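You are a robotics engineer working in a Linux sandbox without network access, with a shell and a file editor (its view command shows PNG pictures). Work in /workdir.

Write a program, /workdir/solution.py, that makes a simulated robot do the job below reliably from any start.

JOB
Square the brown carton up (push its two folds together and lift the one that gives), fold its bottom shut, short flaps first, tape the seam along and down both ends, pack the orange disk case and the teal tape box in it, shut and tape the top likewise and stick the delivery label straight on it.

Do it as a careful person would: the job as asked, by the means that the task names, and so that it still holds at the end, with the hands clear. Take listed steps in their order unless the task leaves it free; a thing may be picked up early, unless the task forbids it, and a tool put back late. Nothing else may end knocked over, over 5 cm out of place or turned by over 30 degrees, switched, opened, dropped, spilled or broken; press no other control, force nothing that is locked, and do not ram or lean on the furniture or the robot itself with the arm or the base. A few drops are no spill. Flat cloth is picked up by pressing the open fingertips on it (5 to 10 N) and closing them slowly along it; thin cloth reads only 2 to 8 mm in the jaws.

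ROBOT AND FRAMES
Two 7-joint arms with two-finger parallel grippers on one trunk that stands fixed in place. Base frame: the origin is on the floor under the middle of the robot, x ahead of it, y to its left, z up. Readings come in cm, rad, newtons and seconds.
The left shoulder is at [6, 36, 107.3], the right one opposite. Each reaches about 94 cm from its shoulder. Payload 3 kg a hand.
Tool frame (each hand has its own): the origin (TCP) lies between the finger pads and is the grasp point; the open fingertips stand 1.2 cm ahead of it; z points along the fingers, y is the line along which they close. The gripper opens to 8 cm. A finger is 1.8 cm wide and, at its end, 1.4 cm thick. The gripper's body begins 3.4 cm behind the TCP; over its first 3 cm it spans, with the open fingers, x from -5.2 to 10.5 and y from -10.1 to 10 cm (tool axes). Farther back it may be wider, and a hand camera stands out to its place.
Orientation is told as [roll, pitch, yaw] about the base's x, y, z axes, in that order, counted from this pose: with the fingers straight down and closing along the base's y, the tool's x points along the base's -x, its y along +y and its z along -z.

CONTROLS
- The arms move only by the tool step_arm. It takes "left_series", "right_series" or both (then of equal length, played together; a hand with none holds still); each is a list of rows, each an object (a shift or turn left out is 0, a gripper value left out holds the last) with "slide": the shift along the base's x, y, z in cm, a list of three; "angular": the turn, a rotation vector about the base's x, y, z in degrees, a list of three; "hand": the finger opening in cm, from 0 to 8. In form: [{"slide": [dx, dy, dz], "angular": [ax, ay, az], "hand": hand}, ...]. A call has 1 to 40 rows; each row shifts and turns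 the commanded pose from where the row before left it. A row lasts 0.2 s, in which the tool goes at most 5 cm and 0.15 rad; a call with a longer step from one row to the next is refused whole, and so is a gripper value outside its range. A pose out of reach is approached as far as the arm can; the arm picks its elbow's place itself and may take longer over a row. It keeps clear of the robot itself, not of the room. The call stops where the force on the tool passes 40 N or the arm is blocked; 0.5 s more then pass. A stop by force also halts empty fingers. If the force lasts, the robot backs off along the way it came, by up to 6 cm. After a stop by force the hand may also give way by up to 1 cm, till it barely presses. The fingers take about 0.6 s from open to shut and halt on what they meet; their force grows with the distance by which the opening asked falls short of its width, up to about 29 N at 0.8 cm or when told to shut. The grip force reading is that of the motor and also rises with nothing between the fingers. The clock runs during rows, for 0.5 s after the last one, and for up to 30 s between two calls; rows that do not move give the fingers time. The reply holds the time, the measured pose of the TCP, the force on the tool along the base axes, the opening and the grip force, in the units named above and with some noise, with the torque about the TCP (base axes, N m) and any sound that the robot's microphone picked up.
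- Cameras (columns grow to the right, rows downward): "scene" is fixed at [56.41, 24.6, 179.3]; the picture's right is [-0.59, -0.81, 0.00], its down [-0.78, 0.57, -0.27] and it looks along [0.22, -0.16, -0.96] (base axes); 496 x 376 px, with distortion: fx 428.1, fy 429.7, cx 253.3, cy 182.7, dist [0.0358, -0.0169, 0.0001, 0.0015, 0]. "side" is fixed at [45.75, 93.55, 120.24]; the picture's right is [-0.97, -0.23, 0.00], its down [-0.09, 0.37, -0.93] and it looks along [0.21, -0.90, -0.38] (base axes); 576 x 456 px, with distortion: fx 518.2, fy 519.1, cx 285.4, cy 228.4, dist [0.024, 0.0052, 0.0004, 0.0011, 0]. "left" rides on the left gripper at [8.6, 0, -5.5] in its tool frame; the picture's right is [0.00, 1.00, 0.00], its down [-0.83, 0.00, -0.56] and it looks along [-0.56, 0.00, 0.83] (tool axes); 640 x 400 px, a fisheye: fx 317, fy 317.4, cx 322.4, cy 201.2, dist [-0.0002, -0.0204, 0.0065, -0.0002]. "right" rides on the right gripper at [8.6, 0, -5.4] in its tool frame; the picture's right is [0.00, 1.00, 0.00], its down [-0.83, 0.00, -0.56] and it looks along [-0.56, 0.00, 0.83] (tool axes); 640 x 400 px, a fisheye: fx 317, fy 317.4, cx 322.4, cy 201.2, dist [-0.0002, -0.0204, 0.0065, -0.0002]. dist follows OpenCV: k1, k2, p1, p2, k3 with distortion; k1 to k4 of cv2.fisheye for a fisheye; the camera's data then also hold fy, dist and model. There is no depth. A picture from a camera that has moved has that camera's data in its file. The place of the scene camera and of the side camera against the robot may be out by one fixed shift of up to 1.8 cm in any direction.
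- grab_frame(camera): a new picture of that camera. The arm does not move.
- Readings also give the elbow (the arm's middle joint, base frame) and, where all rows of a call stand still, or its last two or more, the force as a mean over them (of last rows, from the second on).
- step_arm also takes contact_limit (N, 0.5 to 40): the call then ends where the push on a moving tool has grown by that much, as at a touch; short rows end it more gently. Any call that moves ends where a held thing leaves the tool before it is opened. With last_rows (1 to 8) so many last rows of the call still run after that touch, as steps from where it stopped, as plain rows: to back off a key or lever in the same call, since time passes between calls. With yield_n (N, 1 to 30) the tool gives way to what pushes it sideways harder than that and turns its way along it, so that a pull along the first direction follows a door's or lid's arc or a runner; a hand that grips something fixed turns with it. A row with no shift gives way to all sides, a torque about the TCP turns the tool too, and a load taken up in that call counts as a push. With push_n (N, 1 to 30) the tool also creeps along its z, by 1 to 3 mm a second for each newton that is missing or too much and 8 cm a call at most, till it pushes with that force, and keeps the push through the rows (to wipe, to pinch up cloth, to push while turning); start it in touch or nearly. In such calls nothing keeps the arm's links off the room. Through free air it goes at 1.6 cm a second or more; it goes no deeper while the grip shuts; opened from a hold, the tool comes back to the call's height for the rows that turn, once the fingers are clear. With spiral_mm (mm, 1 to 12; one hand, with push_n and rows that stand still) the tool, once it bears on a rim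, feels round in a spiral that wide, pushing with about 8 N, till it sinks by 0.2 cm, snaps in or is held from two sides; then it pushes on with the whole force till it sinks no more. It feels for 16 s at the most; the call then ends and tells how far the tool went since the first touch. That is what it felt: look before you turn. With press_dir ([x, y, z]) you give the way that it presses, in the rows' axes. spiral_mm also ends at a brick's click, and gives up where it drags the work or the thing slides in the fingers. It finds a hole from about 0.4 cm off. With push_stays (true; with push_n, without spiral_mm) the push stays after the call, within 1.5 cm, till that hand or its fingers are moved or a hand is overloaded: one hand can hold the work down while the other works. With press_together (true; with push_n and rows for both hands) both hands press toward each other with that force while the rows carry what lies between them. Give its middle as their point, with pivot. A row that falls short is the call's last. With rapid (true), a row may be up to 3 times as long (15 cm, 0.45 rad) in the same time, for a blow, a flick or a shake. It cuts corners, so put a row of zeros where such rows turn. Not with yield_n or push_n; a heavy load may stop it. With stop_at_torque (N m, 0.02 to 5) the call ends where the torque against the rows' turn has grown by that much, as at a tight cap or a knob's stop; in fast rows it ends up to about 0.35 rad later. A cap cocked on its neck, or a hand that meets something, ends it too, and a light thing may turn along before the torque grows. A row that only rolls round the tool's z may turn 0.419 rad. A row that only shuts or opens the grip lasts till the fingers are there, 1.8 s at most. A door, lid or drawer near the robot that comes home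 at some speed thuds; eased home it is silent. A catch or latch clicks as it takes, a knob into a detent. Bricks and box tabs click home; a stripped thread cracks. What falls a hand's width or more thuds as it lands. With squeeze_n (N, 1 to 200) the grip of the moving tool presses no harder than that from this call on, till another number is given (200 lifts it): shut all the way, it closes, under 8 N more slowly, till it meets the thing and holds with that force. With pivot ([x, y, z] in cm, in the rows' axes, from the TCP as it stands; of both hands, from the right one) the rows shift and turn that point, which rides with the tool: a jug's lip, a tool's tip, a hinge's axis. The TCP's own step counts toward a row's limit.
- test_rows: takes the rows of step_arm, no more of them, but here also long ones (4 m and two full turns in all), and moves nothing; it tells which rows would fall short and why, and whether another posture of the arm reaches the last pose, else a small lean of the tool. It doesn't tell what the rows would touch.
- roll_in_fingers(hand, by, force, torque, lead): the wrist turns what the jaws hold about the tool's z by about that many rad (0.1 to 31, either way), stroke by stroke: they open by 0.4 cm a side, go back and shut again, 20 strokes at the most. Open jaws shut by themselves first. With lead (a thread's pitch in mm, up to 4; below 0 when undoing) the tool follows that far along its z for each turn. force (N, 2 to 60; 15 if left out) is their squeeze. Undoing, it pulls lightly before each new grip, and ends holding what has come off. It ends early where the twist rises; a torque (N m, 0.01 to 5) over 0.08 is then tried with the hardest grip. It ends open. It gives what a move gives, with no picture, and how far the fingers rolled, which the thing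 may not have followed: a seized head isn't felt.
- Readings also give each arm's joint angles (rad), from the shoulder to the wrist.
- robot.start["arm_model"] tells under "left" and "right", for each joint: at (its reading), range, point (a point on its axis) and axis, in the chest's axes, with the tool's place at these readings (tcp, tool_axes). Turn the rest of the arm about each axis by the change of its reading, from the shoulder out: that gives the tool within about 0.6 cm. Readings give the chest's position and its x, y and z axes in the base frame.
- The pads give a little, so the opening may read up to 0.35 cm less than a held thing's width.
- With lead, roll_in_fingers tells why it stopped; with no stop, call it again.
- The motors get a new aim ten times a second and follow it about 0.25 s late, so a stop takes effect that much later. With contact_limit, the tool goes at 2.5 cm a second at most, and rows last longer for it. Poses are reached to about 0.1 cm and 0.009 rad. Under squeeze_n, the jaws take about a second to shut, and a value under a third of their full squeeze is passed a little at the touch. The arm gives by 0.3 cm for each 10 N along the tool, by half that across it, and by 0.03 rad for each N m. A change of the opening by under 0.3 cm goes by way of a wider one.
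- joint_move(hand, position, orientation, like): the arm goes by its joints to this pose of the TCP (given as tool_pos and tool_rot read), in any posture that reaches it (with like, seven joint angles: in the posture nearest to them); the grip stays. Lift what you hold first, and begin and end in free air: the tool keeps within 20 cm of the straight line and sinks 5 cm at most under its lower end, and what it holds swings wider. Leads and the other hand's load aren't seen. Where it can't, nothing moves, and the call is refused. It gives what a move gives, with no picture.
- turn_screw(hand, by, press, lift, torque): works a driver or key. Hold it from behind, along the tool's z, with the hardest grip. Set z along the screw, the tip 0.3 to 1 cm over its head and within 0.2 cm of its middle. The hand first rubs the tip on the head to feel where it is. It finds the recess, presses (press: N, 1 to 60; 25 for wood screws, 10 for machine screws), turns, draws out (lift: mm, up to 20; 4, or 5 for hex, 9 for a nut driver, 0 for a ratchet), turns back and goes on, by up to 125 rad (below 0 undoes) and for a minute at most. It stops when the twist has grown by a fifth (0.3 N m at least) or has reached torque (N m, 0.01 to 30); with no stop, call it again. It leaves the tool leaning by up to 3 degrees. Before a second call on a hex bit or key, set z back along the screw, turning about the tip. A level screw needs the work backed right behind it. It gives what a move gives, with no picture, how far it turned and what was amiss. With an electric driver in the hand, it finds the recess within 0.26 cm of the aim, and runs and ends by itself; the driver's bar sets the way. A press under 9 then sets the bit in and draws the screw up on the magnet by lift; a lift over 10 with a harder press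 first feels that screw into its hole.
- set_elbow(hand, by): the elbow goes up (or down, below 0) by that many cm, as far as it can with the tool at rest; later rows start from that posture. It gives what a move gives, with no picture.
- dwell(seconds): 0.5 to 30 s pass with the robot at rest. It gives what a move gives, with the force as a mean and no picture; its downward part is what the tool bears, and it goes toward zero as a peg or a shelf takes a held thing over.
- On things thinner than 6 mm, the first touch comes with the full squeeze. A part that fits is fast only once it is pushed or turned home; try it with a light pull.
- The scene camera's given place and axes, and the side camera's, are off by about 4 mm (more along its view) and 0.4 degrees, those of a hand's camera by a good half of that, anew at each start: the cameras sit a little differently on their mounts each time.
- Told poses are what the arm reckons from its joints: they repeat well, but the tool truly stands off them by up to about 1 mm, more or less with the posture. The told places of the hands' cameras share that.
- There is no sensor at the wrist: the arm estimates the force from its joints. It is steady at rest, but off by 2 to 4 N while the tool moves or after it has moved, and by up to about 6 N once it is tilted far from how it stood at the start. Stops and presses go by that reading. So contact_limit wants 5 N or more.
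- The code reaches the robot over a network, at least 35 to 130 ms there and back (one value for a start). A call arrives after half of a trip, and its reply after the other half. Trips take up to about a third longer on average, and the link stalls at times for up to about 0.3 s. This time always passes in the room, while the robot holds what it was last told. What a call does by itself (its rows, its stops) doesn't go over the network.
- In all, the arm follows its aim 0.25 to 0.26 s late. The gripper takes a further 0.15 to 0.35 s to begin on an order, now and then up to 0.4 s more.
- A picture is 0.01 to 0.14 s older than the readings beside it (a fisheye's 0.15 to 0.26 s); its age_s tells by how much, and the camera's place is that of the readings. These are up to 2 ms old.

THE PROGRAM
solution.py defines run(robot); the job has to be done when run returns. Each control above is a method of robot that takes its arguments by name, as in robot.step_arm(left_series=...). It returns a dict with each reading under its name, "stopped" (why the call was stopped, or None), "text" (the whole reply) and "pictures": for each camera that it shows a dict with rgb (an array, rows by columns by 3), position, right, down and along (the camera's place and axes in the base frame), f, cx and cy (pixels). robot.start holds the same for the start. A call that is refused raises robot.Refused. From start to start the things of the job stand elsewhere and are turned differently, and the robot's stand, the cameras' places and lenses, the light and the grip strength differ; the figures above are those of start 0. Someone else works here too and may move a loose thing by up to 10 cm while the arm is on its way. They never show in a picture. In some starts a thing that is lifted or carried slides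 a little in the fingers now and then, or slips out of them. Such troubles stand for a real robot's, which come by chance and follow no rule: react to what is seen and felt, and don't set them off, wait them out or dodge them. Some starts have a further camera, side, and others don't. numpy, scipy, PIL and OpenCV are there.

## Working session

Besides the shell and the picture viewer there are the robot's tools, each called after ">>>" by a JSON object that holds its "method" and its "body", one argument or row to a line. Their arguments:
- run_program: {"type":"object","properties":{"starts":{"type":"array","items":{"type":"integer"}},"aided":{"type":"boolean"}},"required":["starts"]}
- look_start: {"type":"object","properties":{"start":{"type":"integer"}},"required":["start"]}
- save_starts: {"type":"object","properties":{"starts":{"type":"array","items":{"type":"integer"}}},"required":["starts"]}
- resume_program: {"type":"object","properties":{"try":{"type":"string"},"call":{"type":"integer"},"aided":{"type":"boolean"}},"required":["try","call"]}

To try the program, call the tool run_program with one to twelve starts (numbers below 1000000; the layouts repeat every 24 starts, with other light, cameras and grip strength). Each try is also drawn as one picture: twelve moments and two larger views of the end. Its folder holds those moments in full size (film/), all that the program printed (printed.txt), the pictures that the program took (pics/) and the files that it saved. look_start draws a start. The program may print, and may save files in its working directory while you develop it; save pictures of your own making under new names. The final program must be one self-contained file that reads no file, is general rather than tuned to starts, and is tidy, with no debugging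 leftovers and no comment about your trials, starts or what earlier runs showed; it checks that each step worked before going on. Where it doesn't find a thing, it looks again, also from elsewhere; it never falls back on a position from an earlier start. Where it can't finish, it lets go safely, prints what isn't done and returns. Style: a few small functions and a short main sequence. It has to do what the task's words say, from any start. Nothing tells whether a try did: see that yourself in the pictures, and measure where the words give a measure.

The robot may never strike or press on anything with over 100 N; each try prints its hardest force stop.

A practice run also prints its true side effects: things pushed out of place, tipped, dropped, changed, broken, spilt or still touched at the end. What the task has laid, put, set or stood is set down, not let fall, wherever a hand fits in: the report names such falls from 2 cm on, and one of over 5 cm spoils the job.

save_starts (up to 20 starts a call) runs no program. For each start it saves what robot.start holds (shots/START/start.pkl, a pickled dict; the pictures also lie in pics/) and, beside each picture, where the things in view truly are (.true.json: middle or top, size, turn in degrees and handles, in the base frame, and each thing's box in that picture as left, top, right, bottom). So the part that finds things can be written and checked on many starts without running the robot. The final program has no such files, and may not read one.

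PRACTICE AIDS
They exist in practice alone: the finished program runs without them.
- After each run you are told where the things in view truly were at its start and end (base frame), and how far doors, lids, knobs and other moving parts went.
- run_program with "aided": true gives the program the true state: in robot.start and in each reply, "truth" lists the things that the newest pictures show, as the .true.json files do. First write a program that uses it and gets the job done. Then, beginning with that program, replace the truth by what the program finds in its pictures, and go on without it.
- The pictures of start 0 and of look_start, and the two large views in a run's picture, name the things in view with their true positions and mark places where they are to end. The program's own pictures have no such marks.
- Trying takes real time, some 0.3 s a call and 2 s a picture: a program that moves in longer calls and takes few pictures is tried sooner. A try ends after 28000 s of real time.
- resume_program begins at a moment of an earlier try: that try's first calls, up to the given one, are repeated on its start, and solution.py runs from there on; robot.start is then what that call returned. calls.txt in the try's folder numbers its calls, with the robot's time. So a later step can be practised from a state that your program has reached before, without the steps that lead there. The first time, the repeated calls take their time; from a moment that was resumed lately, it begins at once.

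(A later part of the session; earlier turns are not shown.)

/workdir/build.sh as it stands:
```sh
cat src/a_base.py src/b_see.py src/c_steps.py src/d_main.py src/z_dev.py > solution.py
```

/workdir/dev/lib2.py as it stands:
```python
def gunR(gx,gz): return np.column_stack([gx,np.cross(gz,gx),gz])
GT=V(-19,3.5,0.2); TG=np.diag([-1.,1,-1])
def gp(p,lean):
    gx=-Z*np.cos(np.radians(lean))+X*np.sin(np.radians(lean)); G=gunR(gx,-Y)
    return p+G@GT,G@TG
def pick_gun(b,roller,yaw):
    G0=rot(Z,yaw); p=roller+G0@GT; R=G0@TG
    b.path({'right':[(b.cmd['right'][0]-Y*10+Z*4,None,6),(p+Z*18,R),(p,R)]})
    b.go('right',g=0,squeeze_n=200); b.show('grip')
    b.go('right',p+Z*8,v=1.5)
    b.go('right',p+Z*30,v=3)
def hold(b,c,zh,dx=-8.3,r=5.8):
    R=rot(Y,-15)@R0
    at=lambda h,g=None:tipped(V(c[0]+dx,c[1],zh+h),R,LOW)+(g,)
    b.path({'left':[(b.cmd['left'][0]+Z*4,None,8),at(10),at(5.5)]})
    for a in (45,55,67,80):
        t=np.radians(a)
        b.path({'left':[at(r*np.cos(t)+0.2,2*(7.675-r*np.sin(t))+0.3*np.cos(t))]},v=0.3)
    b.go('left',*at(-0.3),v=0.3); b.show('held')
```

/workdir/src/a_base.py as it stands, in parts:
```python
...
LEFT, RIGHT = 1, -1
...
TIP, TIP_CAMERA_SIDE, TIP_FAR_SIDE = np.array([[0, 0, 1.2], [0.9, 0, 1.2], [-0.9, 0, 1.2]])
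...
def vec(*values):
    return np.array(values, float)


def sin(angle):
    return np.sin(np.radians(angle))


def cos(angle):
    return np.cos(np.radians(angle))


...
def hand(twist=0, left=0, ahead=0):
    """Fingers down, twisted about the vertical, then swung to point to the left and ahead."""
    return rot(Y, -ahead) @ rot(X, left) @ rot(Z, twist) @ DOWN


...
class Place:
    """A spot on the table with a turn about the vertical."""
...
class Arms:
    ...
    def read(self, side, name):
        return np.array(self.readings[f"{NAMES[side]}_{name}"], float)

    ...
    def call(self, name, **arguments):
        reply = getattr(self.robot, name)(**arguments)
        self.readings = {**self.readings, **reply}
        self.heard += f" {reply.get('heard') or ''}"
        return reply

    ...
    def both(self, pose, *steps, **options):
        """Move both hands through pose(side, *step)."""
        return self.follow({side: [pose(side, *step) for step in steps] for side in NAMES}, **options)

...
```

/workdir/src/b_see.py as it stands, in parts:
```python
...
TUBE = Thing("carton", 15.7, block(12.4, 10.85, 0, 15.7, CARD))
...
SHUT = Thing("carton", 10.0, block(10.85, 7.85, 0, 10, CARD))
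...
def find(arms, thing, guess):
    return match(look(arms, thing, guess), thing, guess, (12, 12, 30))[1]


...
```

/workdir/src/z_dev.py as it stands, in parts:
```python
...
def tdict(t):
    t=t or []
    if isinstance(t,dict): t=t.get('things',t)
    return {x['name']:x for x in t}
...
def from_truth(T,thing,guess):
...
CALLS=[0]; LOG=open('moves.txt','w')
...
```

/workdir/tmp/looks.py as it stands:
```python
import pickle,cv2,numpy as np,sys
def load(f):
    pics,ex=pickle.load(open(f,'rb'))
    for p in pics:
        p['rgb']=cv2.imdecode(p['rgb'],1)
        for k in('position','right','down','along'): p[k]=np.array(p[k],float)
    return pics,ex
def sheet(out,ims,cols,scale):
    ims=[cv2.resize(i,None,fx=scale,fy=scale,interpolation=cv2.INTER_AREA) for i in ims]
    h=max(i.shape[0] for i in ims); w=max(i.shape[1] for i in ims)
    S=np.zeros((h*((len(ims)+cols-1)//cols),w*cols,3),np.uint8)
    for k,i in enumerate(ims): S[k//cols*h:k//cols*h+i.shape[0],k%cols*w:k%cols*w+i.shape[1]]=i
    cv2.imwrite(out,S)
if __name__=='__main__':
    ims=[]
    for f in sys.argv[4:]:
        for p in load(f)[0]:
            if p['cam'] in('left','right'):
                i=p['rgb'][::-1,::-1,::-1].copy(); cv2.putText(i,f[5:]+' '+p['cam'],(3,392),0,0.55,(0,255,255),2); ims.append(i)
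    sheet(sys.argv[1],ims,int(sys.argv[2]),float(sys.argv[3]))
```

```bash
cd /workdir; grep -n "square_up" runs/030_start14/moves.txt | cut -c1-190; grep -n "def square" -A32 dev/lib2.py dev/lib1.py dev/lib3.py | head -90; python3 tmp/looks.py tmp/a.png 2 1 runs/030_start14/look12_*.pkl
```

```text
40:#57 square_up:420 t101.8 | l p[66.14 15.45 77.44] F[-1.4 -1.3 1.0] o5.0 j0.5 | r p[64.47 -26.79 77.83] F[-1.5 -0.7 0.5] o5.0 j0.5  
41:#58 square_up:421 t104.2 | l p[66.18 13.39 76.43] F[-0.3 11.8 0.5] o5.0 j0.5 | r p[64.6 -24.72 76.82] F[-0.3 -12.4 1.2] o5.0 j0.5  
42:#59 square_up:422 t107.1 | l p[66.18 13.42 76.42] F[-1.0 10.9 0.2] o5.0 j0.5 | r p[64.61 -24.16 80.49] F[-0.6 -12.8 1.3] o5.0 j0.6  
43:#60 square_up:423 t111.6 | l p[66.3 18.43 76.51] F[-1.2 4.5 -1.2] o5.0 j0.5 | r p[65.38 -4.15 90.63] F[-1.4 -5.2 1.2] o5.0 j0.9  
44:#61 square_up:424 t116.0 | l p[66.33 20.16 76.56] F[-0.1 -0.1 -0.6] o5.0 j0.5 | r p[64.98 -13.74 91.35] F[-0.2 -1.3 -0.2] o5.0 j0.8  
45:#62 square_up:425 t117.8 | l p[66.44 24.37 94.58] F[-1.4 0.0 -0.3] o5.0 j0.8 | r p[64.79 -17.87 109.28] F[0.6 -1.0 -0.6] o5.0 j1.1  
dev/lib1.py:27:def square(b,c):
dev/lib1.py-28-    A=c+Y*18
dev/lib1.py-29-    def pose(th,gap,dz=0,g=None,back=None):
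dev/lib1.py-30-        t=np.radians(th); cot=1/np.tan(np.radians(max(back or th,1))); off=max(0,2.2-6.5*cot,0.7-10.7*cot)
dev/lib1.py-31-        return {'left':tipped(A+Y*(off+gap)+Z*(np.interp(th,[16,50],[0.42,0.75])+dz),side_hand(1,np.interp(th,[16,50],[11,20])))+(g,),
dev/lib1.py-32-                'right':tipped(A-Y*(21+15*np.cos(t)+gap)+Z*(0.42+15*np.sin(t)+dz),side_hand(-1,np.interp(th,[45,100],[15,0])))+(g,)}
dev/lib1.py-33-    both(b,[pose(2,2,12,5),pose(2,2,1)])
dev/lib1.py-34-    both(b,[pose(2,1.5),pose(2,-0.65)],v=0.4); b.show('pressed')
dev/lib1.py-35-    both(b,[pose(*s) for s in [(4,-0.65),(6,-0.65),(10,-0.65),(16,-0.6)]],v=0.4); b.show('16')
dev/lib1.py-36-    state(b,'q16')
dev/lib1.py-37-    both(b,[pose(t,-0.15) for t in range(21,112,5)],v=2); b.show('111')
dev/lib1.py-38-    state(b,'q111')
dev/lib1.py-39-    both(b,[pose(t,g,back=111) for t,g in ((108,0.2),(104,0.4),(99,0.6),(94,0.8),(88,1.0),(84,2.5))],v=0.6)
dev/lib1.py-40-    state(b,'qback')
dev/lib1.py-41-    both(b,[pose(84,4,0,back=111),pose(84,6,8,back=111)])
dev/lib1.py-42-    return state(b,'qfree')
dev/lib1.py-43-def hug(c,half,roll,gap,g=None):
dev/lib1.py-44-    return {h:tipped(c+Y*sg*(half+gap),rot(Y,roll)@rot(X,-sg*70)@frame(-Z,x=-sg*Y),V(0.9,0,1.2))+(g,) for h,sg in HANDS}
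dev/lib1.py-45-def tip_over(b,c,dest,ext,half,r0,off):
dev/lib1.py-46-    """ext: (x half towards far, z half below) of the box about c before the turn"""
dev/lib1.py-47-    both(b,[hug(c+off+Z*12,half,r0,9,6),hug(c+off,half,r0,5),hug(c+off,half,r0,2.5)])
dev/lib1.py-48-    both(b,[hug(c+off,half,r0,-0.4)],v=0.5); b.show('hug')
dev/lib1.py-49-    state(b,'hug')
dev/lib1.py-50-    way=[]
dev/lib1.py-51-    for a in range(0,91,6):
dev/lib1.py-52-        t=np.radians(a); p=c+(dest-c)*a/90; p[2]=75+ext[1]*np.cos(t)+ext[0]*np.sin(t)+1.0
dev/lib1.py-53-        p=p+rot(Y,a)@off
dev/lib1.py-54-        way.append(hug(p,half,a+r0,-0.4))
dev/lib1.py-55-    both(b,way); b.show('turned')
dev/lib1.py-56-    p[2]-=0.95
dev/lib1.py-57-    both(b,[hug(p,half,r0+90,-0.4)],v=0.4); b.show('down')
dev/lib1.py-58-    state(b,'down')
dev/lib1.py-59-    both(b,[hug(p,half,r0+90,0.6)],v=0.5); both(b,[hug(p,half,r0+90,6),hug(p+Z*14,half,r0+90,10)])
```

View /workdir/tmp/a.png

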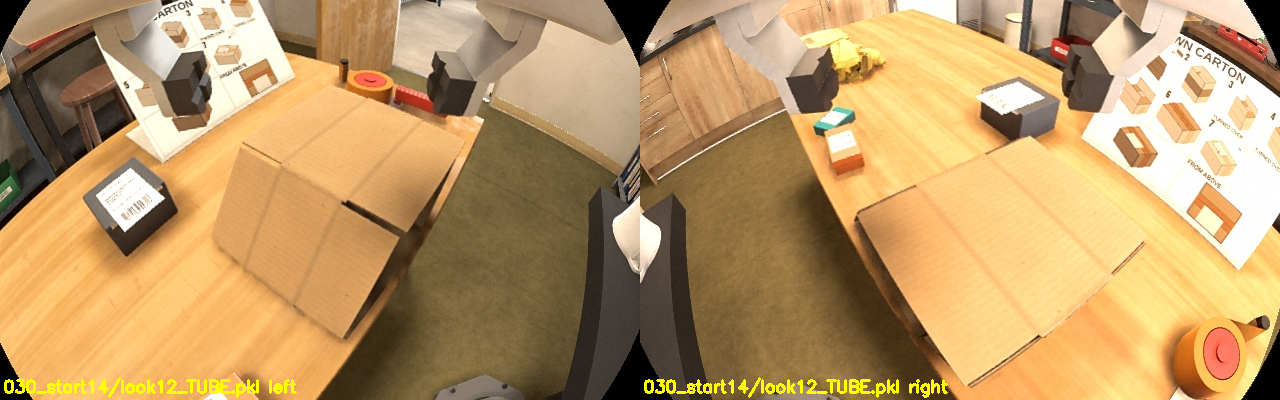

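```bash
cd /workdir; for r in 003 004 005 006 007 008 009 010 011 012 013; do for d in runs/${r}_*; do echo "== $d"; grep -i -o "^.\{0,30\}th[= ]*[0-9.]\+" $d/printed.txt | head -30 | tr '\n' ';' | cut -c1-900; echo; done; done; grep -l "square" dev/e*.py
```

```text
== runs/003_start1

== runs/004_start1

== runs/005_start14

== runs/006_start14

== runs/007_start14

== runs/008_start14

== runs/009_start14

== runs/010_start1

== runs/010_start14

== runs/011_start1

== runs/012_start14

== runs/013_start14

dev/e6.py
dev/e7.py
```

```bash
cd /workdir; for d in runs/00[4-9]_* runs/01[0-2]_*; do echo "== $d"; grep -v "^ *$" $d/printed.txt | cut -c1-130 | head -14; done | head -130; cat dev/e7.py | head -40
```

```text
== runs/004_start1
a t 9.3 | l p[62.01, 22.14, 100.08] r[0.0, 0.0, -0.003] F[-0.3, 0.3, 0.3] T[0.24, -0.11, -0.13] o8.0 g0.1 | r p[61.96, -4.6, 110.0
b t 30.4 | l p[62.02, 8.65, 110.06] r[0.007, -0.97, -1.574] F[-0.4, -0.6, 3.2] T[0.04, 0.05, -0.01] o8.0 g0.0 | r p[62.03, -17.97,
gun t 40.0 | l p[54.98, 29.98, 104.89] r[-0.009, 0.007, 0.002] F[1.3, 0.0, -1.5] T[0.16, 0.08, -0.11] o8.0 g0.1 | r p[81.55, -29.0
gun t 43.4 | l p[54.98, 29.96, 104.9] r[-0.009, 0.007, 0.002] F[0.7, 0.5, -1.4] T[0.12, 0.07, -0.05] o8.0 g0.0 | r p[87.95, -29.33
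gun t 47.5 | l p[54.99, 29.96, 104.89] r[-0.009, 0.007, 0.002] F[0.9, 0.7, 0.3] T[-0.04, 0.32, -0.06] o8.0 g0.0 | r p[87.11, -33.4
== runs/005_start14
[-0.05939117 -0.33682409 -0.93969262] [-0.03015369 -0.17101007 -0.98480775]
down t 4.2 | l p[72.6, 9.66, 76.71] r[0.0, -0.349, -1.745] F[-0.8, -1.3, 0.6] T[0.26, -0.07, 0.11] o5.0 g0.0 | r p[65.61, -30.4, 7
real 7.51340126991272
touch t 5.5 | l p[72.36, 8.35, 76.49] r[0.0, -0.347, -1.744] F[-0.5, -0.1, 0.5] T[0.0, 0.0, 0.05] o5.0 g0.1 | r p[65.67, -29.17, 7
 carton [70.3, -3.3, 75.2] -100.0 0 rw=2.0 lw=2.0 Kw=178.0 rbf=-0.0 rtf=-0.0 lbf=0.0 ltf=0.0 Kbf=0.0 Ktf=0.0 fbf=0.0 ftf=0.0
22 t 8.1 | l p[72.31, 8.22, 76.62] r[0.0, -0.347, -1.744] F[-1.1, -1.1, 0.0] T[0.11, -0.08, 0.21] o5.0 g0.1 | r p[65.94, -28.23, 8
real 15.915847063064575
 carton [70.3, -3.3, 75.2] -100.0 0 lw=2.0 rw=2.0 Kw=178.0 lbf=0.0 ltf=0.0 rtf=-0.0 rbf=-0.0 Ktf=0.0 Kbf=0.0 fbf=0.0 ftf=0.0
real 17.46465015411377
50 t 11.3 | l p[72.35, 8.33, 76.65] r[0.0, -0.356, -1.744] F[-1.6, -0.7, 0.8] T[0.22, -0.2, 0.19] o5.0 g0.0 | r p[66.69, -23.94, 8
real 20.40132427215576
 carton [70.3, -3.3, 75.2] -100.0 0 lw=2.0 rw=2.0 lbf=0.0 ltf=0.0 Kw=178.0 rtf=-0.0 rbf=-0.0 fbf=0.0 ftf=0.0 Ktf=0.0 Kbf=0.0
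real 22.552748680114746
90 t 15.3 | l p[72.7, 10.41, 76.55] r[0.0, -0.347, -1.743] F[-1.9, -0.5, 0.7] T[0.09, -0.1, 0.08] o5.0 g0.1 | r p[68.24, -14.54, 9
== runs/006_start14
touch t 5.7 | l p[72.25, 8.01, 76.48] r[0.001, -0.346, -1.744] F[-1.1, 0.3, 1.9] T[0.09, -0.07, 0.11] o5.0 g0.1 | r p[65.67, -29.5
  stopped: stopped in row 10 (right hand): the force on the tool changed by as much as was asked; the commanded pose now lies on t
touch t 8.3 | l p[72.36, 8.36, 76.48] r[0.0, -0.347, -1.744] F[-1.3, 0.1, 0.6] T[0.11, -0.2, 0.18] o5.0 g0.1 | r p[65.75, -29.15, 
gap -0.06035048818054322
dw t 9.5 | l p[72.36, 8.37, 76.48] r[0.0, -0.347, -1.744] F[-1.3, -0.7, 0.3] T[0.05, -0.2, 0.11] o5.0 g0.0 | r p[65.74, -29.14, 76
still t 10.6 | l p[72.36, 8.37, 76.48] r[0.0, -0.347, -1.744] F[-1.5, -0.7, 0.4] T[0.08, -0.19, 0.15] o5.0 g0.1 | r p[65.74, -29.1
10 t 11.9 | l p[72.41, 8.3, 76.54] r[0.0, -0.344, -1.743] F[-0.2, 5.2, 0.5] T[0.18, -0.24, 0.1] o5.0 g0.0 | r p[65.81, -29.07, 78.
 carton [70.4, -3.3, 75.8] -100.0 3 rw=2.0 lw=2.0 Kw=178.0 rbf=-0.0 rtf=-0.0 lbf=0.0 ltf=0.0 Kbf=0.0 Ktf=0.0 fbf=0.0 ftf=0.0
22 t 13.9 | l p[72.42, 8.42, 76.53] r[0.002, -0.338, -1.743] F[0.8, 13.7, 0.2] T[0.35, -0.27, -0.18] o5.0 g0.2 | r p[65.86, -28.55
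 carton [70.4, -3.0, 76.7] -100.0 8 rw=2.1 lw=2.1 Kw=177.9 rbf=-0.0 rtf=-0.0 lbf=0.0 ltf=0.0 Kbf=0.0 Ktf=0.0 fbf=0.0 ftf=0.0
50 t 17.1 | l p[72.75, 8.55, 77.44] r[0.004, -0.352, -1.749] F[2.4, 22.1, 15.7] T[0.41, -0.07, -0.08] o5.0 g0.2 | r p[66.72, -24.5
 carton [71.2, -0.2, 78.5] -100.0 18 lw=2.1 rw=2.0 lbf=0.0 ltf=-0.1 Kw=178.0 rbf=-0.0 rtf=-0.0 fbf=0.0 ftf=0.3 Kbf=-0.0 Ktf=0.0
  stopped: stopped in row 2 (right hand): the force on the tool passed its limit at 52 N (the readings are from after the stop); t
90 t 18.3 | l p[72.74, 8.44, 77.3] r[0.002, -0.351, -1.749] F[-1.4, -1.6, -0.1] T[0.17, -0.08, 0.05] o5.0 g0.0 | r p[66.82, -24.24
== runs/007_start14
 carton [70.8, -0.2, 75.3] -100.0 1 rw=2.0 lw=2.0 Kw=178.0 rtf=-0.0 rbf=-0.0 lbf=0.0 ltf=0.0 Ktf=0.0 Kbf=0.0 fbf=0.0 ftf=0.0
ltab t 11.4 | l p[72.91 12.22 76.41] F[-2.9 -0.6 1.1] o5.0 | r p[66.01 -27.55 76.97] F[0.4 1.5 -1.0] o5.0
75.40377547570169
rtab t 13.8 | l p[72.92 12.22 76.41] F[-3.4 -0.3 1.2] o5.0 | r p[66.05 -27.55 76.47] F[-0.3 1.4 0.9] o5.0
75.54382614904539
0.87 0.2 t 16.1 | l p[72.85 11.13 76.42] F[-1.7 0.8 1.0] o5.0 | r p[66.21 -26.5 76.91] F[0.0 0.1 -0.1] o5.0
0.87 0.4 t 17.2 | l p[72.86 11.2 76.42] F[-1.6 3.0 0.7] o5.0 | r p[66.24 -26.4 76.89] F[-0.6 -2.6 -0.5] o5.0
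0.87 0.6 t 18.2 | l p[72.92 11.36 76.43] F[-1.5 5.3 0.7] o5.0 | r p[66.28 -26.24 76.88] F[-0.6 -4.7 -0.2] o5.0
0.87 0.8 t 19.3 | l p[72.95 11.43 76.44] F[-0.7 6.6 0.2] o5.0 | r p[66.37 -26.15 76.89] F[-0.3 -6.8 0.4] o5.0
0.87 1.0 t 20.3 | l p[72.99 11.52 76.42] F[-0.5 7.9 0.1] o5.0 | r p[66.37 -26.02 76.91] F[-0.9 -9.3 0.2] o5.0
0.87 1.2 t 21.4 | l p[73.01 11.63 76.43] F[-0.2 9.3 0.1] o5.0 | r p[66.35 -25.91 76.9] F[-1.4 -10.5 -0.2] o5.0
0.87 1.4 t 22.4 | l p[73.04 11.73 76.43] F[0.2 11.3 -0.1] o5.0 | r p[66.44 -25.81 76.91] F[-1.9 -12.1 -0.5] o5.0
 carton [71.1, 0.4, 75.2] -100.0 0 lw=2.0 rw=2.0 Kw=178.0 lbf=0.0 rbf=-0.0 ltf=0.0 rtf=-0.0 Kbf=0.0 fbf=0.0 ftf=0.0 Ktf=0.0
lift t 24.1 | l p[73.04 11.74 76.43] F[0.3 11.2 -0.3] o5.0 | r p[66.39 -25.73 77.89] F[-1.9 -12.5 -1.5] o5.0
== runs/008_start14
30 t 29.3 | l p[73.01 11.91 76.44] F[-0.5 4.6 0.2] o5.0 | r p[66.66 -24.02 83.84] F[-2.6 -5.9 1.0] o5.0
 carton [71.1, 0.4, 75.4] -100.0 0 lw=28.5 rw=28.5 lbf=0.0 Kw=151.5 ltf=0.0 rbf=-0.0 rtf=-0.0 Kbf=0.0 fbf=0.0 Ktf=0.0 ftf=0.0
50 t 31.7 | l p[73.04 11.94 76.49] F[-0.7 3.3 -1.2] o5.0 | r p[67.37 -20.61 87.91] F[-0.9 -4.8 1.0] o5.0
 carton [71.0, 0.3, 75.3] -100.0 1 lw=50.9 rw=50.9 lbf=0.0 ltf=0.0 Kw=129.1 rbf=-0.0 rtf=-0.0 Kbf=0.0 Ktf=0.0 fbf=0.1 ftf=0.2
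70 t 34.1 | l p[73.01 11.89 76.49] F[-0.8 3.2 -1.4] o5.0 | r p[68.14 -15.93 90.73] F[-1.0 -3.2 1.6] o5.0
 carton [71.0, 0.1, 75.4] -100.0 1 lw=72.1 rw=72.1 lbf=0.0 ltf=0.0 Kw=107.9 rbf=-0.0 rtf=-0.0 Kbf=0.0 Ktf=0.0 fbf=0.1 ftf=0.2
90 t 36.7 | l p[73.42 14.02 76.7] F[-5.2 4.2 3.1] o5.0 | r p[69.04 -10.8 91.69] F[0.9 -2.8 1.8] o5.0
 carton [71.0, -0.1, 75.2] -100.0 0 lw=91.8 rw=91.8 lbf=0.0 ltf=0.0 Kw=88.2 rbf=-0.0 rtf=-0.0 Kbf=0.0 Ktf=0.0 fbf=0.1 ftf=0.2
120 t 39.9 | l p[74.17 18.51 76.55] F[-1.1 0.5 0.3] o5.0 | r p[70.36 -3.22 89.83] F[-0.4 -1.2 3.4] o5.0
 carton [71.1, 0.5, 75.8] -100.0 3 lw=123.4 rw=123.4 lbf=0.0 Kw=56.6 ltf=0.0 rbf=-0.0 rtf=-0.0 Kbf=0.0 Ktf=0.0 fbf=0.0 ftf=0.3
100 t 42.1 | l p[74.2 18.6 76.6] F[-0.5 -0.4 1.8] o5.0 | r p[69.45 -8.16 91.54] F[-0.9 2.2 1.4] o5.0
 carton [71.1, 0.5, 75.2] -100.0 0 rw=99.5 lw=99.5 Kw=80.5 rbf=-0.0 lbf=0.0 rtf=-0.0 ltf=0.0 Kbf=0.0 Ktf=0.0 fbf=0.0
80 t 44.9 | l p[74.19 18.54 76.59] F[-0.8 -0.3 1.3] o5.0 | r p[68.46 -13.52 91.3] F[1.6 0.9 0.8] o5.0
 carton [71.1, 0.5, 75.2] -100.0 0 rw=78.9 lw=78.9 Kw=101.1 rbf=-0.0 rtf=-0.0 lbf=0.0 ltf=0.0 Kbf=0.0 Ktf=0.0 fbf=0.1
== runs/009_start14
s0 mid 71.85 4.53 83.64 | u -0.17 -0.98 0.07 | w 0.98 -0.17 -0.00 | th 111.3 
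s1 mid 71.85 4.53 83.64 | u -0.17 -0.98 0.07 | w 0.98 -0.17 -0.00 | th 111.3 
45 t 53.6 | l p[74.79 21.28 98.34] F[-0.4 -1.1 1.0] o5.0 | r p[62.49 7.3 88.26] F[-0.1 0.3 -2.5] o0.0
s2_045 mid 69.63 13.01 83.36 | u -0.29 -0.93 -0.23 | w 0.92 -0.34 0.20 | th 41.2 fb=2 ft=2
s3_045 mid 69.81 10.54 82.37 | u -0.19 -0.75 -0.63 | w 0.97 -0.25 0.00 | th 42.0 fb=1 ft=1 rb=1
90 t 59.4 | l p[74.79 21.28 98.34] F[-1.7 -0.8 -0.2] o5.0 | r p[65.62 6.76 85.78] F[-0.9 -0.9 -0.6] o0.0
s2_090 mid 69.66 10.43 80.98 | u -0.19 -0.84 -0.51 | w 0.97 -0.24 0.04 | th 30.7 ft=2 rb=2 lb=1
s3_090 mid 69.69 10.25 81.10 | u -0.18 -0.82 -0.54 | w 0.98 -0.21 0.00 | th 33.1 ft=1 rb=1 lb=1
110 t 67.6 | l p[74.79 21.3 98.35] F[-1.4 -1.1 0.0] o5.0 | r p[67.46 6.3 85.54] F[0.2 -0.4 -1.5] o0.0
s2_110 mid 71.32 11.22 80.15 | u -0.07 -0.95 -0.29 | w 1.00 -0.07 0.00 | th 30.3 ft=1 rb=1 lb=1
s3_110 mid 71.34 11.31 80.43 | u -0.07 -0.96 -0.29 | w 1.00 -0.07 -0.00 | th 32.7 ft=1 rb=1 lb=1
s4 mid 71.34 11.31 80.43 | u -0.07 -0.96 -0.29 | w 1.00 -0.07 -0.00 | th 32.7 ft=1 rb=1 lb=1
== runs/010_start1
grip t 4.1 | l p[59.99 34.99 104.92] F[0.9 -0.8 -0.1] o8.0 | r p[70.72 -30.58 78.09] F[1.5 -0.6 0.1] o2.19
g0 {'red tape gun': {'centre': [75.3, -28.6, 85.8], 'size': [30.7, 12.5, 5.8], 'yaw': 2.0, 'tilt': 0}} Tq [-0.11, 0.4, -0.09]
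g0 t 5.9 | l p[60.02 34.98 104.91] F[0.0 -0.3 -0.8] o8.0 | r p[70.7 -30.6 86.02] F[0.6 0.3 -5.1] o2.19
  stopped: stopped in row 19 (left hand): the arm was blocked (hand on something outside); the commanded pose is now the measured 
g1 {'red tape gun': {'centre': [80.1, -6.0, 100.3], 'size': [30.7, 12.5, 5.8], 'yaw': 1.0, 'tilt': 90}} Tq [0.28, 0.57, 0.25]
g1 t 17.2 | l p[71.43 11.29 83.85] F[-0.4 -1.4 5.2] o8.0 | r p[76.88 -6.23 104.19] F[0.7 3.9 -3.5] o2.19
touch t 20.8 | l p[71.4 11.26 83.83] F[-1.1 -1.9 4.7] o8.0 | r p[76.93 -6.21 96.23] F[-0.5 3.6 -0.1] o2.19
z 75.9287697034279
press t 21.6 | l p[71.41 11.26 83.86] F[-0.6 -1.9 5.3] o8.0 | r p[76.77 -6.17 96.21] F[0.7 3.5 3.8] o2.19
78 t 22.6 | l p[71.4 11.27 83.86] F[-1.0 -1.5 4.6] o8.0 | r p[74.76 -6.15 96.21] F[1.3 4.3 2.6] o2.19
75 t 23.8 | l p[71.4 11.27 83.86] F[-1.6 -1.2 3.9] o8.0 | r p[71.76 -6.21 96.23] F[-0.5 3.5 3.5] o2.19
71 t 25.3 | l p[71.4 11.27 83.85] F[-2.6 -0.6 4.6] o8.0 | r p[67.8 -6.19 96.24] F[0.7 5.3 4.4] o2.19
67 t 26.7 | l p[71.4 11.27 83.85] F[-2.8 -1.1 5.2] o8.0 | r p[63.81 -6.19 96.24] F[-0.6 4.3 5.1] o2.19
g2 {'red tape gun': {'centre': [67.1, -5.9, 92.4], 'size': [30.7, 12.5, 5.8], 'yaw': 2.0, 'tilt': 91}} Tq [0.43, 0.0, -0.08]
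== runs/010_start14
grip t 7.5 | l p[57.47 17.95 77.88] F[-1.5 -0.4 0.1] o5.49 | r p[55.01 -30.02 104.97] F[0.2 0.5 -2.5] o8.01
grip t 17.9 | l p[70.2 26.68 76.89] F[-0.2 -1.1 -0.1] o5.49 | r p[55.01 -30.03 104.98] F[0.0 1.6 -1.0] o8.01
flat [ 68.99149001 -10.66240671  75.        ] -100.21858910064695
touch t 28.0 | l p[71.97 41.97 90.91] F[-1.0 -1.5 0.2] o8.01 | r p[68.98 -10.67 77.54] F[-1.1 1.1 1.2] o8.01
dragged t 31.0 | l p[71.95 41.97 90.92] F[-1.7 -1.2 0.5] o8.01 | r p[66.14 2.49 77.51] F[1.2 -2.3 5.5] o8.01
dragged mid 66.46 1.80 75.62 | u -0.02 -1.00 -0.00 | w 1.00 -0.02 -0.00 | th 2.0 
flat [66.45500025  1.80000032 75.        ] -91.4056934841361
pressed t 38.7 | l p[66.42 20.79 76.38] F[-2.1 12.3 4.6] o5.11 | r p[66.44 -17.32 76.58] F[1.1 -12.7 0.4] o5.0
16 t 41.8 | l p[66.34 20.33 82.04] F[-2.2 12.4 2.0] o5.08 | r p[66.48 -17.38 76.43] F[-1.5 -11.4 6.9] o5.0
q16 mid 66.49 1.44 78.46 | u -0.01 -0.99 -0.16 | w 1.00 -0.01 -0.00 | th 2.0 
  stopped: stopped in row 17 (left hand): the force on the tool passed its limit at 40 N (the readings are from after the stop); t
99 t 46.3 | l p[67.4 -0.91 97.41] F[-1.8 0.6 4.8] o5.25 | r p[66.29 -20.35 76.52] F[-0.1 -2.3 2.5] o5.0
q99 mid 67.29 -8.97 85.85 | u 0.01 0.07 -1.00 | w 0.99 -0.12 0.00 | th 94.0 Kb=2 lb=2
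qfree mid 67.47 1.25 79.65 | u -0.03 -1.00 0.00 | w 1.00 -0.03 0.00 | th 34.6 rb=1 Kb=1 lb=2
== runs/011_start1
press 0 t 22.9 | l p[71.25 11.34 86.69] F[-1.0 -1.4 4.3] o8.0 | r p[83.66 -6.33 96.15] F[1.0 2.0 15.6] o2.19
  short right [-0.11 -0.07 -1.2 ] 0.02 
rolled t 28.6 | l p[71.26 11.35 86.68] F[-2.6 -1.4 5.6] o8.0 | r p[73.61 -6.13 96.18] F[2.8 3.4 21.7] o2.2
  short right [0.22 0.04 1.28] 0.02 
up t 30.3 | l p[71.3 11.34 86.64] F[-2.7 -0.4 4.8] o8.0 | r p[71.28 -6.24 98.9] F[-1.4 3.6 -4.1] o2.19
  short right [ 5.93  0.08 -3.49] 0.14 
  short right [ 5.96  0.14 -4.91] 0.13 
press -25 t 33.6 | l p[71.3 11.31 86.64] F[-2.1 -1.4 5.1] o8.0 | r p[85.24 -6.34 96.63] F[-1.2 3.5 -3.9] o2.19
rolled t 38.4 | l p[71.29 11.31 86.66] F[-0.4 -1.6 4.3] o8.0 | r p[81.3 -6.24 92.18] F[-0.7 3.9 5.8] o2.27
up t 40.2 | l p[71.3 11.31 86.64] F[0.4 -1.8 4.1] o8.0 | r p[79.25 -6.24 96.97] F[0.3 3.7 -3.1] o2.19
press 50 t 45.1 | l p[71.28 11.31 86.66] F[0.0 -1.1 4.4] o8.0 | r p[67.79 -6.15 91.54] F[-2.2 2.3 5.8] o2.19
rolled t 50.9 | l p[71.28 11.3 86.65] F[-1.9 -0.3 5.0] o8.0 | r p[57.81 -6.19 91.49] F[0.4 3.8 3.7] o2.2
up t 52.7 | l p[71.3 11.3 86.64] F[-2.1 -1.2 4.3] o8.0 | r p[55.72 -6.18 96.09] F[-0.6 4.6 -4.3] o2.19
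  short right [ 9.54  0.18 -3.51] 0.36 
== runs/012_start14
flat [ 68.99149001 -10.66240671  75.        ] -100.21858910064695
dragged mid 67.16 -1.80 75.62 | u -0.26 -0.96 -0.00 | w 0.96 -0.26 0.00 | th 2.0 
flat [67.15999983 -1.80499962 75.        ] -105.24868712253742
  short left [-0.12 -1.55  0.03] 0.02 
  short right [-0.53  1.6   0.09] 0.05 
TIP=V(-0.9,0,1.2)
def tipped(edge,R,tip=TIP): return edge-R@tip,R
def side_hand(sg,tilt,roll=0):
    """hand on side sg (+1 left), pointing down and inward by tilt, camera outward"""
    return rot(Y,roll)@rot(X,-sg*tilt)@frame(-Z,x=sg*Y)
HANDS=(('left',1),('right',-1))
def park(b,t,dest):
    c=V(*t['centre']); yaw=(t['yaw']-90+170)%180-170
    R=rot(Z,yaw)@R0; z=75+t['size'][2]-0.5
    p=V(c[0],c[1],z); Rp=rot(Z,-90)@R0
    b.path({'left':[(p+Z*10,R,8),(p,R)]})
    b.go('left',g=0,squeeze_n=20)
    q=V(*dest,z+0.1)
    b.path({'left':[(p+Z*7,R),(q+Z*7,Rp),(q,Rp)]})
    b.go('left',g=8); b.go('left',q+Z*14)
def flat(T):
    mid,C,th,fl=fit_truth(T); return V(mid[0],mid[1],75),np.degrees(np.arctan2(C[1,0],C[0,0]))
def drag(b,c,yaw,goal):
    R=rot(Z,yaw+90)@R0
    b.path({'right':[(c+Z*10,R,8),(c+Z*2.8,R)]})
    b.go('right',c+Z*1.6,v=0.3,contact_limit=6)
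    z=b.pose('right')[0][2]*Z
    g=V(goal[0],goal[1],0)
    b.path({'right':[(None,None)]*3+[(V(c[0],c[1],0)*0.5+g*0.5+z,R),(g+z,R0)]},v=1.2,w=3,push_n=6)
    b.go('right',b.pose('right')[0]+Z*12)
def both(b,poses,**k): return b.path({h:[p[h] for p in poses] for h,_ in HANDS},**k)
def square(b,c):
    A=c+Y*18
    def pose(th,gap,dz=0,g=None,back=None):
        t=np.radians(th); cot=1/np.tan(np.radians(max(back or th,1))); off=max(0,2.2-6.5*cot,0.7-10.7*cot)
        return {'left':tipped(A+Y*(off+gap)+Z*(np.interp(th,[16,50],[0.42,0.75])+dz),side_hand(1,np.interp(th,[16,50],[11,20])))+(g,),
                'right':tipped(A-Y*(21+15*np.cos(t)+gap)+Z*(0.42+15*np.sin(t)+dz),side_hand(-1,np.interp(th,[45,100],[15,0])))+(g,)}
    both(b,[pose(2,2,12,5),pose(2,2,1)])
    both(b,[pose(2,1.5),pose(2,-0.65)],v=0.4); b.show('pressed')
    both(b,[pose(*s) for s in [(4,-0.65),(6,-0.65),(10,-0.65),(16,-0.6)]],v=0.4); b.show('16')
    state(b,'q16')
    both(b,[pose(t,-0.15) for t in range(21,112,5)],v=2); b.show('111')
    state(b,'q111')
    both(b,[pose(t,g,back=111) for t,g in ((108,0.2),(104,0.4),(99,0.6),(94,0.8),(88,1.0),(84,2.5))],v=0.6)
    state(b,'qback')
```

```bash
cd /workdir; for d in runs/008_* runs/012_* runs/013_* runs/014_* runs/015_*; do echo "== $d"; grep  "mid\|lw=" $d/printed.txt | cut -c1-110 | head -16; done; sed -n '/^def run/,$p' runs/013_start14/solution.py | head -30
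```

```text
== runs/008_start14
 carton [71.1, 0.4, 75.4] -100.0 0 lw=28.5 rw=28.5 lbf=0.0 Kw=151.5 ltf=0.0 rbf=-0.0 rtf=-0.0 Kbf=0.0 fbf=0.0 
 carton [71.0, 0.3, 75.3] -100.0 1 lw=50.9 rw=50.9 lbf=0.0 ltf=0.0 Kw=129.1 rbf=-0.0 rtf=-0.0 Kbf=0.0 Ktf=0.0 
 carton [71.0, 0.1, 75.4] -100.0 1 lw=72.1 rw=72.1 lbf=0.0 ltf=0.0 Kw=107.9 rbf=-0.0 rtf=-0.0 Kbf=0.0 Ktf=0.0 
 carton [71.0, -0.1, 75.2] -100.0 0 lw=91.8 rw=91.8 lbf=0.0 ltf=0.0 Kw=88.2 rbf=-0.0 rtf=-0.0 Kbf=0.0 Ktf=0.0 
 carton [71.1, 0.5, 75.8] -100.0 3 lw=123.4 rw=123.4 lbf=0.0 Kw=56.6 ltf=0.0 rbf=-0.0 rtf=-0.0 Kbf=0.0 Ktf=0.0
 carton [71.1, 0.5, 75.2] -100.0 0 rw=99.5 lw=99.5 Kw=80.5 rbf=-0.0 lbf=0.0 rtf=-0.0 ltf=0.0 Kbf=0.0 Ktf=0.0 f
 carton [71.1, 0.5, 75.2] -100.0 0 rw=78.9 lw=78.9 Kw=101.1 rbf=-0.0 rtf=-0.0 lbf=0.0 ltf=0.0 Kbf=0.0 Ktf=0.0 
 carton [71.1, 0.5, 75.2] -100.0 0 rw=60.7 Kw=119.3 rbf=-0.0 rtf=-0.0 lw=60.7 Kbf=0.0 Ktf=0.0 lbf=0.0 ltf=0.0 
 carton [71.1, 0.5, 75.2] -100.0 0 rw=60.7 lw=60.7 Kw=119.3 rbf=-0.0 rtf=-0.0 lbf=0.0 ltf=0.0 Kbf=0.0 Ktf=0.0
 carton [71.1, 0.5, 75.2] -100.0 0 rw=60.7 lw=60.7 Kw=119.3 rbf=-0.0 rtf=-0.0 lbf=0.0 ltf=0.0 Kbf=0.0 Ktf=0.0
== runs/012_start14
dragged mid 67.16 -1.80 75.62 | u -0.26 -0.96 -0.00 | w 0.96 -0.26 0.00 | th 2.0 
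q16 mid 67.35 -1.94 75.63 | u -0.24 -0.97 -0.00 | w 0.97 -0.24 0.00 | th 2.0 
q111 mid 64.12 7.90 82.97 | u -0.14 -0.99 -0.06 | w 0.99 -0.15 0.08 | th 125.7 fb=1 ft=1 Kt=1 lb=1
qback mid 63.37 4.51 82.09 | u -0.08 -1.00 -0.00 | w 1.00 -0.08 -0.00 | th 63.4 fb=1 ft=1 Kt=1 lb=1
qfree mid 63.37 4.51 82.09 | u -0.08 -1.00 -0.00 | w 1.00 -0.08 -0.00 | th 63.4 fb=1 ft=1 Kt=1 lb=1
hug mid 63.57 5.33 82.64 | u -0.04 -1.00 0.00 | w 1.00 -0.04 -0.00 | th 75.5 fb=1 ft=1 Kt=1 lb=1
down mid 65.68 -8.86 87.72 | u -0.03 -1.00 0.03 | w 0.00 -0.03 -1.00 | th 94.4 fb=1 ft=1 Kt=1 lb=1
stood mid 65.62 -8.52 87.40 | u 0.04 -1.00 -0.00 | w 0.00 0.00 -1.00 | th 81.7 fb=1 lb=1
== runs/013_start14
s0 mid 65.62 -8.52 87.40 | u 0.04 -1.00 -0.00 | w 0.00 0.00 -1.00 | th 81.7 fb=1 lb=1
a0 mid 65.62 -8.52 87.40 | u 0.04 -1.00 -0.00 | w 0.00 0.00 -1.00 | th 81.7 fb=1 lb=1
a1 mid 65.62 -8.52 87.40 | u 0.04 -1.00 -0.00 | w 0.00 0.00 -1.00 | th 81.7 fb=1 lb=1
a2 mid 65.62 -8.52 87.40 | u 0.04 -1.00 -0.00 | w 0.00 0.00 -1.00 | th 81.7 fb=1 lb=1
a3 mid 65.62 -8.52 87.40 | u 0.04 -1.00 -0.00 | w 0.00 0.00 -1.00 | th 81.7 fb=1 lb=1
a4 mid 65.62 -8.52 87.40 | u 0.04 -1.00 -0.00 | w 0.00 0.00 -1.00 | th 81.7 fb=1 lb=1
s1 mid 65.62 -8.52 87.40 | u 0.04 -1.00 -0.00 | w 0.00 0.00 -1.00 | th 81.7 fb=1 lb=1
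y0 mid 64.05 -19.85 87.40 | u 0.39 -0.92 0.00 | w -0.00 -0.00 -1.00 | th 71.1 fb=1 ft=1 lb=2
y1 mid 64.03 -19.97 87.40 | u 0.39 -0.92 0.00 | w 0.00 -0.00 -1.00 | th 70.9 fb=1 ft=1 lb=2
y2 mid 64.16 -20.40 87.40 | u 0.40 -0.92 -0.00 | w -0.00 0.00 -1.00 | th 70.7 fb=1 ft=1 lb=2
l0 mid 64.16 -20.40 87.40 | u 0.40 -0.92 -0.00 | w -0.00 0.00 -1.00 | th 70.7 fb=1 ft=1 lb=2
l1 mid 64.16 -20.40 87.40 | u 0.40 -0.92 -0.00 | w -0.00 0.00 -1.00 | th 70.7 fb=1 ft=1 lb=2
l2 mid 64.16 -20.40 87.40 | u 0.40 -0.92 -0.00 | w -0.00 0.00 -1.00 | th 70.7 fb=1 ft=1 lb=2
l3 mid 64.16 -20.40 87.40 | u 0.40 -0.92 -0.00 | w -0.00 0.00 -1.00 | th 70.7 fb=1 ft=1 lb=2
== runs/014_start14
s0 mid 65.62 -8.52 87.40 | u 0.04 -1.00 -0.00 | w 0.00 0.00 -1.00 | th 81.7 fb=1 lb=1
a0 mid 65.03 -8.70 87.83 | u 0.03 -1.00 -0.00 | w -0.06 -0.00 -1.00 | th 86.6 fb=1 ft=1 rb=31 lb=30
a1 mid 65.44 -8.80 87.39 | u 0.04 -1.00 0.00 | w 0.00 -0.00 -1.00 | th 87.6 fb=1 ft=2 rb=49 Kt=4 lb=43
a2 mid 65.40 -8.80 87.39 | u 0.04 -1.00 0.00 | w -0.00 -0.00 -1.00 | th 87.6 fb=1 ft=2 rb=88 Kt=4 lb=84
a3 mid 65.40 -8.80 87.39 | u 0.04 -1.00 0.00 | w -0.00 -0.00 -1.00 | th 87.6 fb=1 ft=2 rb=112 Kt=4 lb=113
a4 mid 65.17 -8.73 87.40 | u 0.04 -1.00 0.00 | w -0.00 -0.00 -1.00 | th 87.4 fb=1 rb=56 Kt=2 lb=60
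s1 mid 65.17 -8.73 87.40 | u 0.04 -1.00 0.00 | w -0.00 -0.00 -1.00 | th 87.4 fb=1 rb=56 Kt=2 lb=60
y0 mid 64.93 -9.10 88.22 | u -0.00 -1.00 0.00 | w -0.05 -0.00 -1.00 | th 86.9 fb=-2 ft=1 rb=56 Kt=1 lb=57
y1 mid 66.39 -8.35 88.33 | u 1.00 -0.01 -0.00 | w -0.00 -0.04 -1.00 | th 86.7 fb=-2 ft=1 rb=56 Kt=1 lb=57
y2 mid 66.40 -8.12 87.40 | u 1.00 0.00 -0.00 | w -0.00 0.00 -1.00 | th 86.8 ft=1 rb=56 Kt=1 lb=57
l0 mid 67.36 -8.28 87.40 | u 1.00 -0.01 -0.00 | w -0.00 -0.00 -1.00 | th 89.9 fb=5 ft=1 rb=56 Kb=5 Kt=1 lb=57
l1 mid 67.50 -8.35 87.40 | u 1.00 -0.01 -0.00 | w -0.00 0.00 -1.00 | th 89.9 fb=5 ft=2 rb=56 Kb=5 lb=57
l2 mid 67.60 -8.35 87.40 | u 1.00 -0.01 -0.00 | w -0.00 0.00 -1.00 | th 89.9 fb=5 ft=2 rb=56 Kb=5 Kt=1 lb=57
l3 mid 67.80 -8.37 87.40 | u 1.00 -0.01 -0.00 | w -0.00 0.00 -1.00 | th 89.9 fb=5 rb=56 Kb=5 lb=57
== runs/015_start14
s0 mid 66.40 -8.12 87.40 | u 1.00 0.00 -0.00 | w -0.00 0.00 -1.00 | th 86.8 ft=1 rb=56 Kt=1 lb=57
o0 mid 66.40 -8.15 87.39 | u 1.00 -0.00 0.00 | w 0.00 0.00 -1.00 | th 87.4 fb=-2 ft=2 rb=119 Kb=-2 Kt=1 lb=118
r0 mid 66.40 -8.20 87.41 | u 1.00 0.00 -0.00 | w -0.00 -0.00 -1.00 | th 86.6 fb=-2 ft=1 rb=65 Kb=-2 Kt=1 lb=61
o1 mid 66.40 -8.15 87.40 | u 1.00 0.00 0.00 | w 0.00 -0.00 -1.00 | th 87.5 fb=-2 ft=1 rb=141 Kb=-2 Kt=1 lb=137
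r1 mid 66.40 -8.17 87.40 | u 1.00 0.02 -0.00 | w -0.00 -0.00 -1.00 | th 87.4 fb=-1 ft=1 rb=88 Kb=-1 Kt=1 lb=71
o2 mid 66.31 -8.18 87.40 | u 1.00 0.02 0.00 | w 0.00 0.00 -1.00 | th 87.4 fb=-1 ft=1 rb=156 Kb=-1 Kt=1 lb=153
r2 mid 66.28 -8.20 87.40 | u 1.00 0.07 0.00 | w 0.00 -0.00 -1.00 | th 87.4 fb=-1 ft=1 rb=94 Kb=-1 Kt=1 lb=93
o3 mid 66.30 -8.20 87.40 | u 1.00 0.07 -0.00 | w -0.00 -0.00 -1.00 | th 87.2 fb=-1 ft=1 rb=157 Kb=-1 Kt=1 lb=1
r3 mid 66.30 -8.18 87.40 | u 0.99 0.13 -0.00 | w -0.00 -0.00 -1.00 | th 87.4 fb=-1 ft=1 rb=101 Kb=-1 Kt=1 lb=1
o4 mid 66.31 -8.18 87.40 | u 0.99 0.13 -0.00 | w -0.00 -0.00 -1.00 | th 87.5 fb=-1 ft=1 rb=162 Kb=-1 Kt=1 lb=1
r4 mid 66.23 -8.14 87.40 | u 0.97 0.24 -0.00 | w -0.00 -0.00 -1.00 | th 87.4 fb=-1 ft=1 rb=103 Kb=-1 Kt=1 lb=1
l0 mid 66.28 -8.14 87.41 | u 1.00 0.06 0.00 | w 0.00 0.00 -1.00 | th 92.4 fb=34 ft=1 rb=97 Kb=33 Kt=1 lb=93
l1 mid 66.28 -8.15 87.40 | u 1.00 0.06 0.00 | w 0.00 0.00 -1.00 | th 92.4 fb=75 ft=1 rb=97 Kb=73 lb=93
l2 mid 66.28 -8.15 87.40 | u 1.00 0.06 0.00 | w 0.00 0.00 -1.00 | th 92.4 fb=88 ft=1 rb=97 Kb=86 lb=93
l3 mid 66.10 -8.20 87.40 | u 1.00 0.05 -0.00 | w -0.00 0.00 -1.00 | th 87.4 fb=44 ft=1 rb=96 Kb=43 lb=92
def run(robot):
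    b=Bot(robot)
    mid,C,th,fl=state(b,'s0')
    short_flaps(b,mid,91.8)
    mid,C,th,fl=state(b,'s1')
    mid,C,th,fl=pinch_yaw(b,mid,V(66,-8,0),99.8)
    long_flaps(b,mid,92.2)
```

```bash
cd /workdir; echo 'cat src/a_base.py src/b_see.py src/c_steps.py src/d_main.py src/z_dev.py $1 > solution.py' > build.sh
cat >> src/z_dev.py <<'E'
def state(arms,tag,thing=None,cams=('scene','side')):
    T={}
    for c in cams:
        try: T.update(tdict(arms.call('grab_frame',camera=c).get('truth')))
        except arms.robot.Refused: pass
    try: p,note=from_truth(T,thing or SHUT,Place(0,0))
    except Exception: p,note=Place(0,0),'no truth'
    print(tag,f'#{CALLS[0]}',f'{p.x:.2f} {p.y:.2f} {p.yaw:.1f}',note,'FL',arms.read(LEFT,'contact_force'),'FR',arms.read(RIGHT,'contact_force'),flush=True)
    return p
E
mkdir -p ex; cat > ex/sq.py <<'E'
def job(arms):
    flat=Place(65.3,-5.6,-2)
    def pose(side, angle, gap, opening=None, rise=0):
        if side == LEFT:
            away = np.interp(angle, [110, 130], [0, 1]) if gap < 0 else 1
            lean = -1 / np.tan(np.radians(min(angle, 110)))
            y = 18 + gap + max(0, 2.2 + 6.5 * lean)
            z, tilt = np.interp(angle, [16, 50], [0.42, 0.75]), np.interp(angle, [16, 50], [11, 20])
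            if angle > 60: y, z = y + away * (35 - y), z + 14 * away
        else:
            r = np.interp(angle, [65, 95], [15, 13.3])
            y, z, tilt = -3 - r * cos(angle) - gap, 0.42 + r * sin(angle), np.interp(angle, [45, 100], [15, 0])
        return flat.pose(vec(0, y, z + rise), hand(-90 * side, -tilt * side), opening, TIP_FAR_SIDE)
    arms.both(pose, (2, 2, 5, 20), (2, 2, 5, 1))
    arms.both(pose, (2, 1.5), (2, -0.65), step=0.4)
    arms.both(pose, (4, -0.65), (6, -0.65), (10, -0.65), (16, -0.6), step=0.4)
    arms.both(pose, *[(angle, -0.15) for angle in range(20, 101, 5)], step=2); state(arms,100,TUBE)
    for a in (110,120,130,148):
        arms.both(pose, *[(angle, -0.15) for angle in (range(a-8, a+1, 4) if a<140 else range(132,149,4))], step=2); state(arms,a,TUBE)
    arms.both(pose, *[(angle, 0) for angle in range(145, 94, -5)], step=2); state(arms,95,TUBE)
    arms.both(pose, (90,0.5),(85,2),(85,5), step=1); state(arms,'free',TUBE)
    arms.both(pose, (85,6,8,14))
    find(arms,TUBE,Place(65.3,2))
E
sh build.sh ex/sq.py
```

```text
(no output)
```

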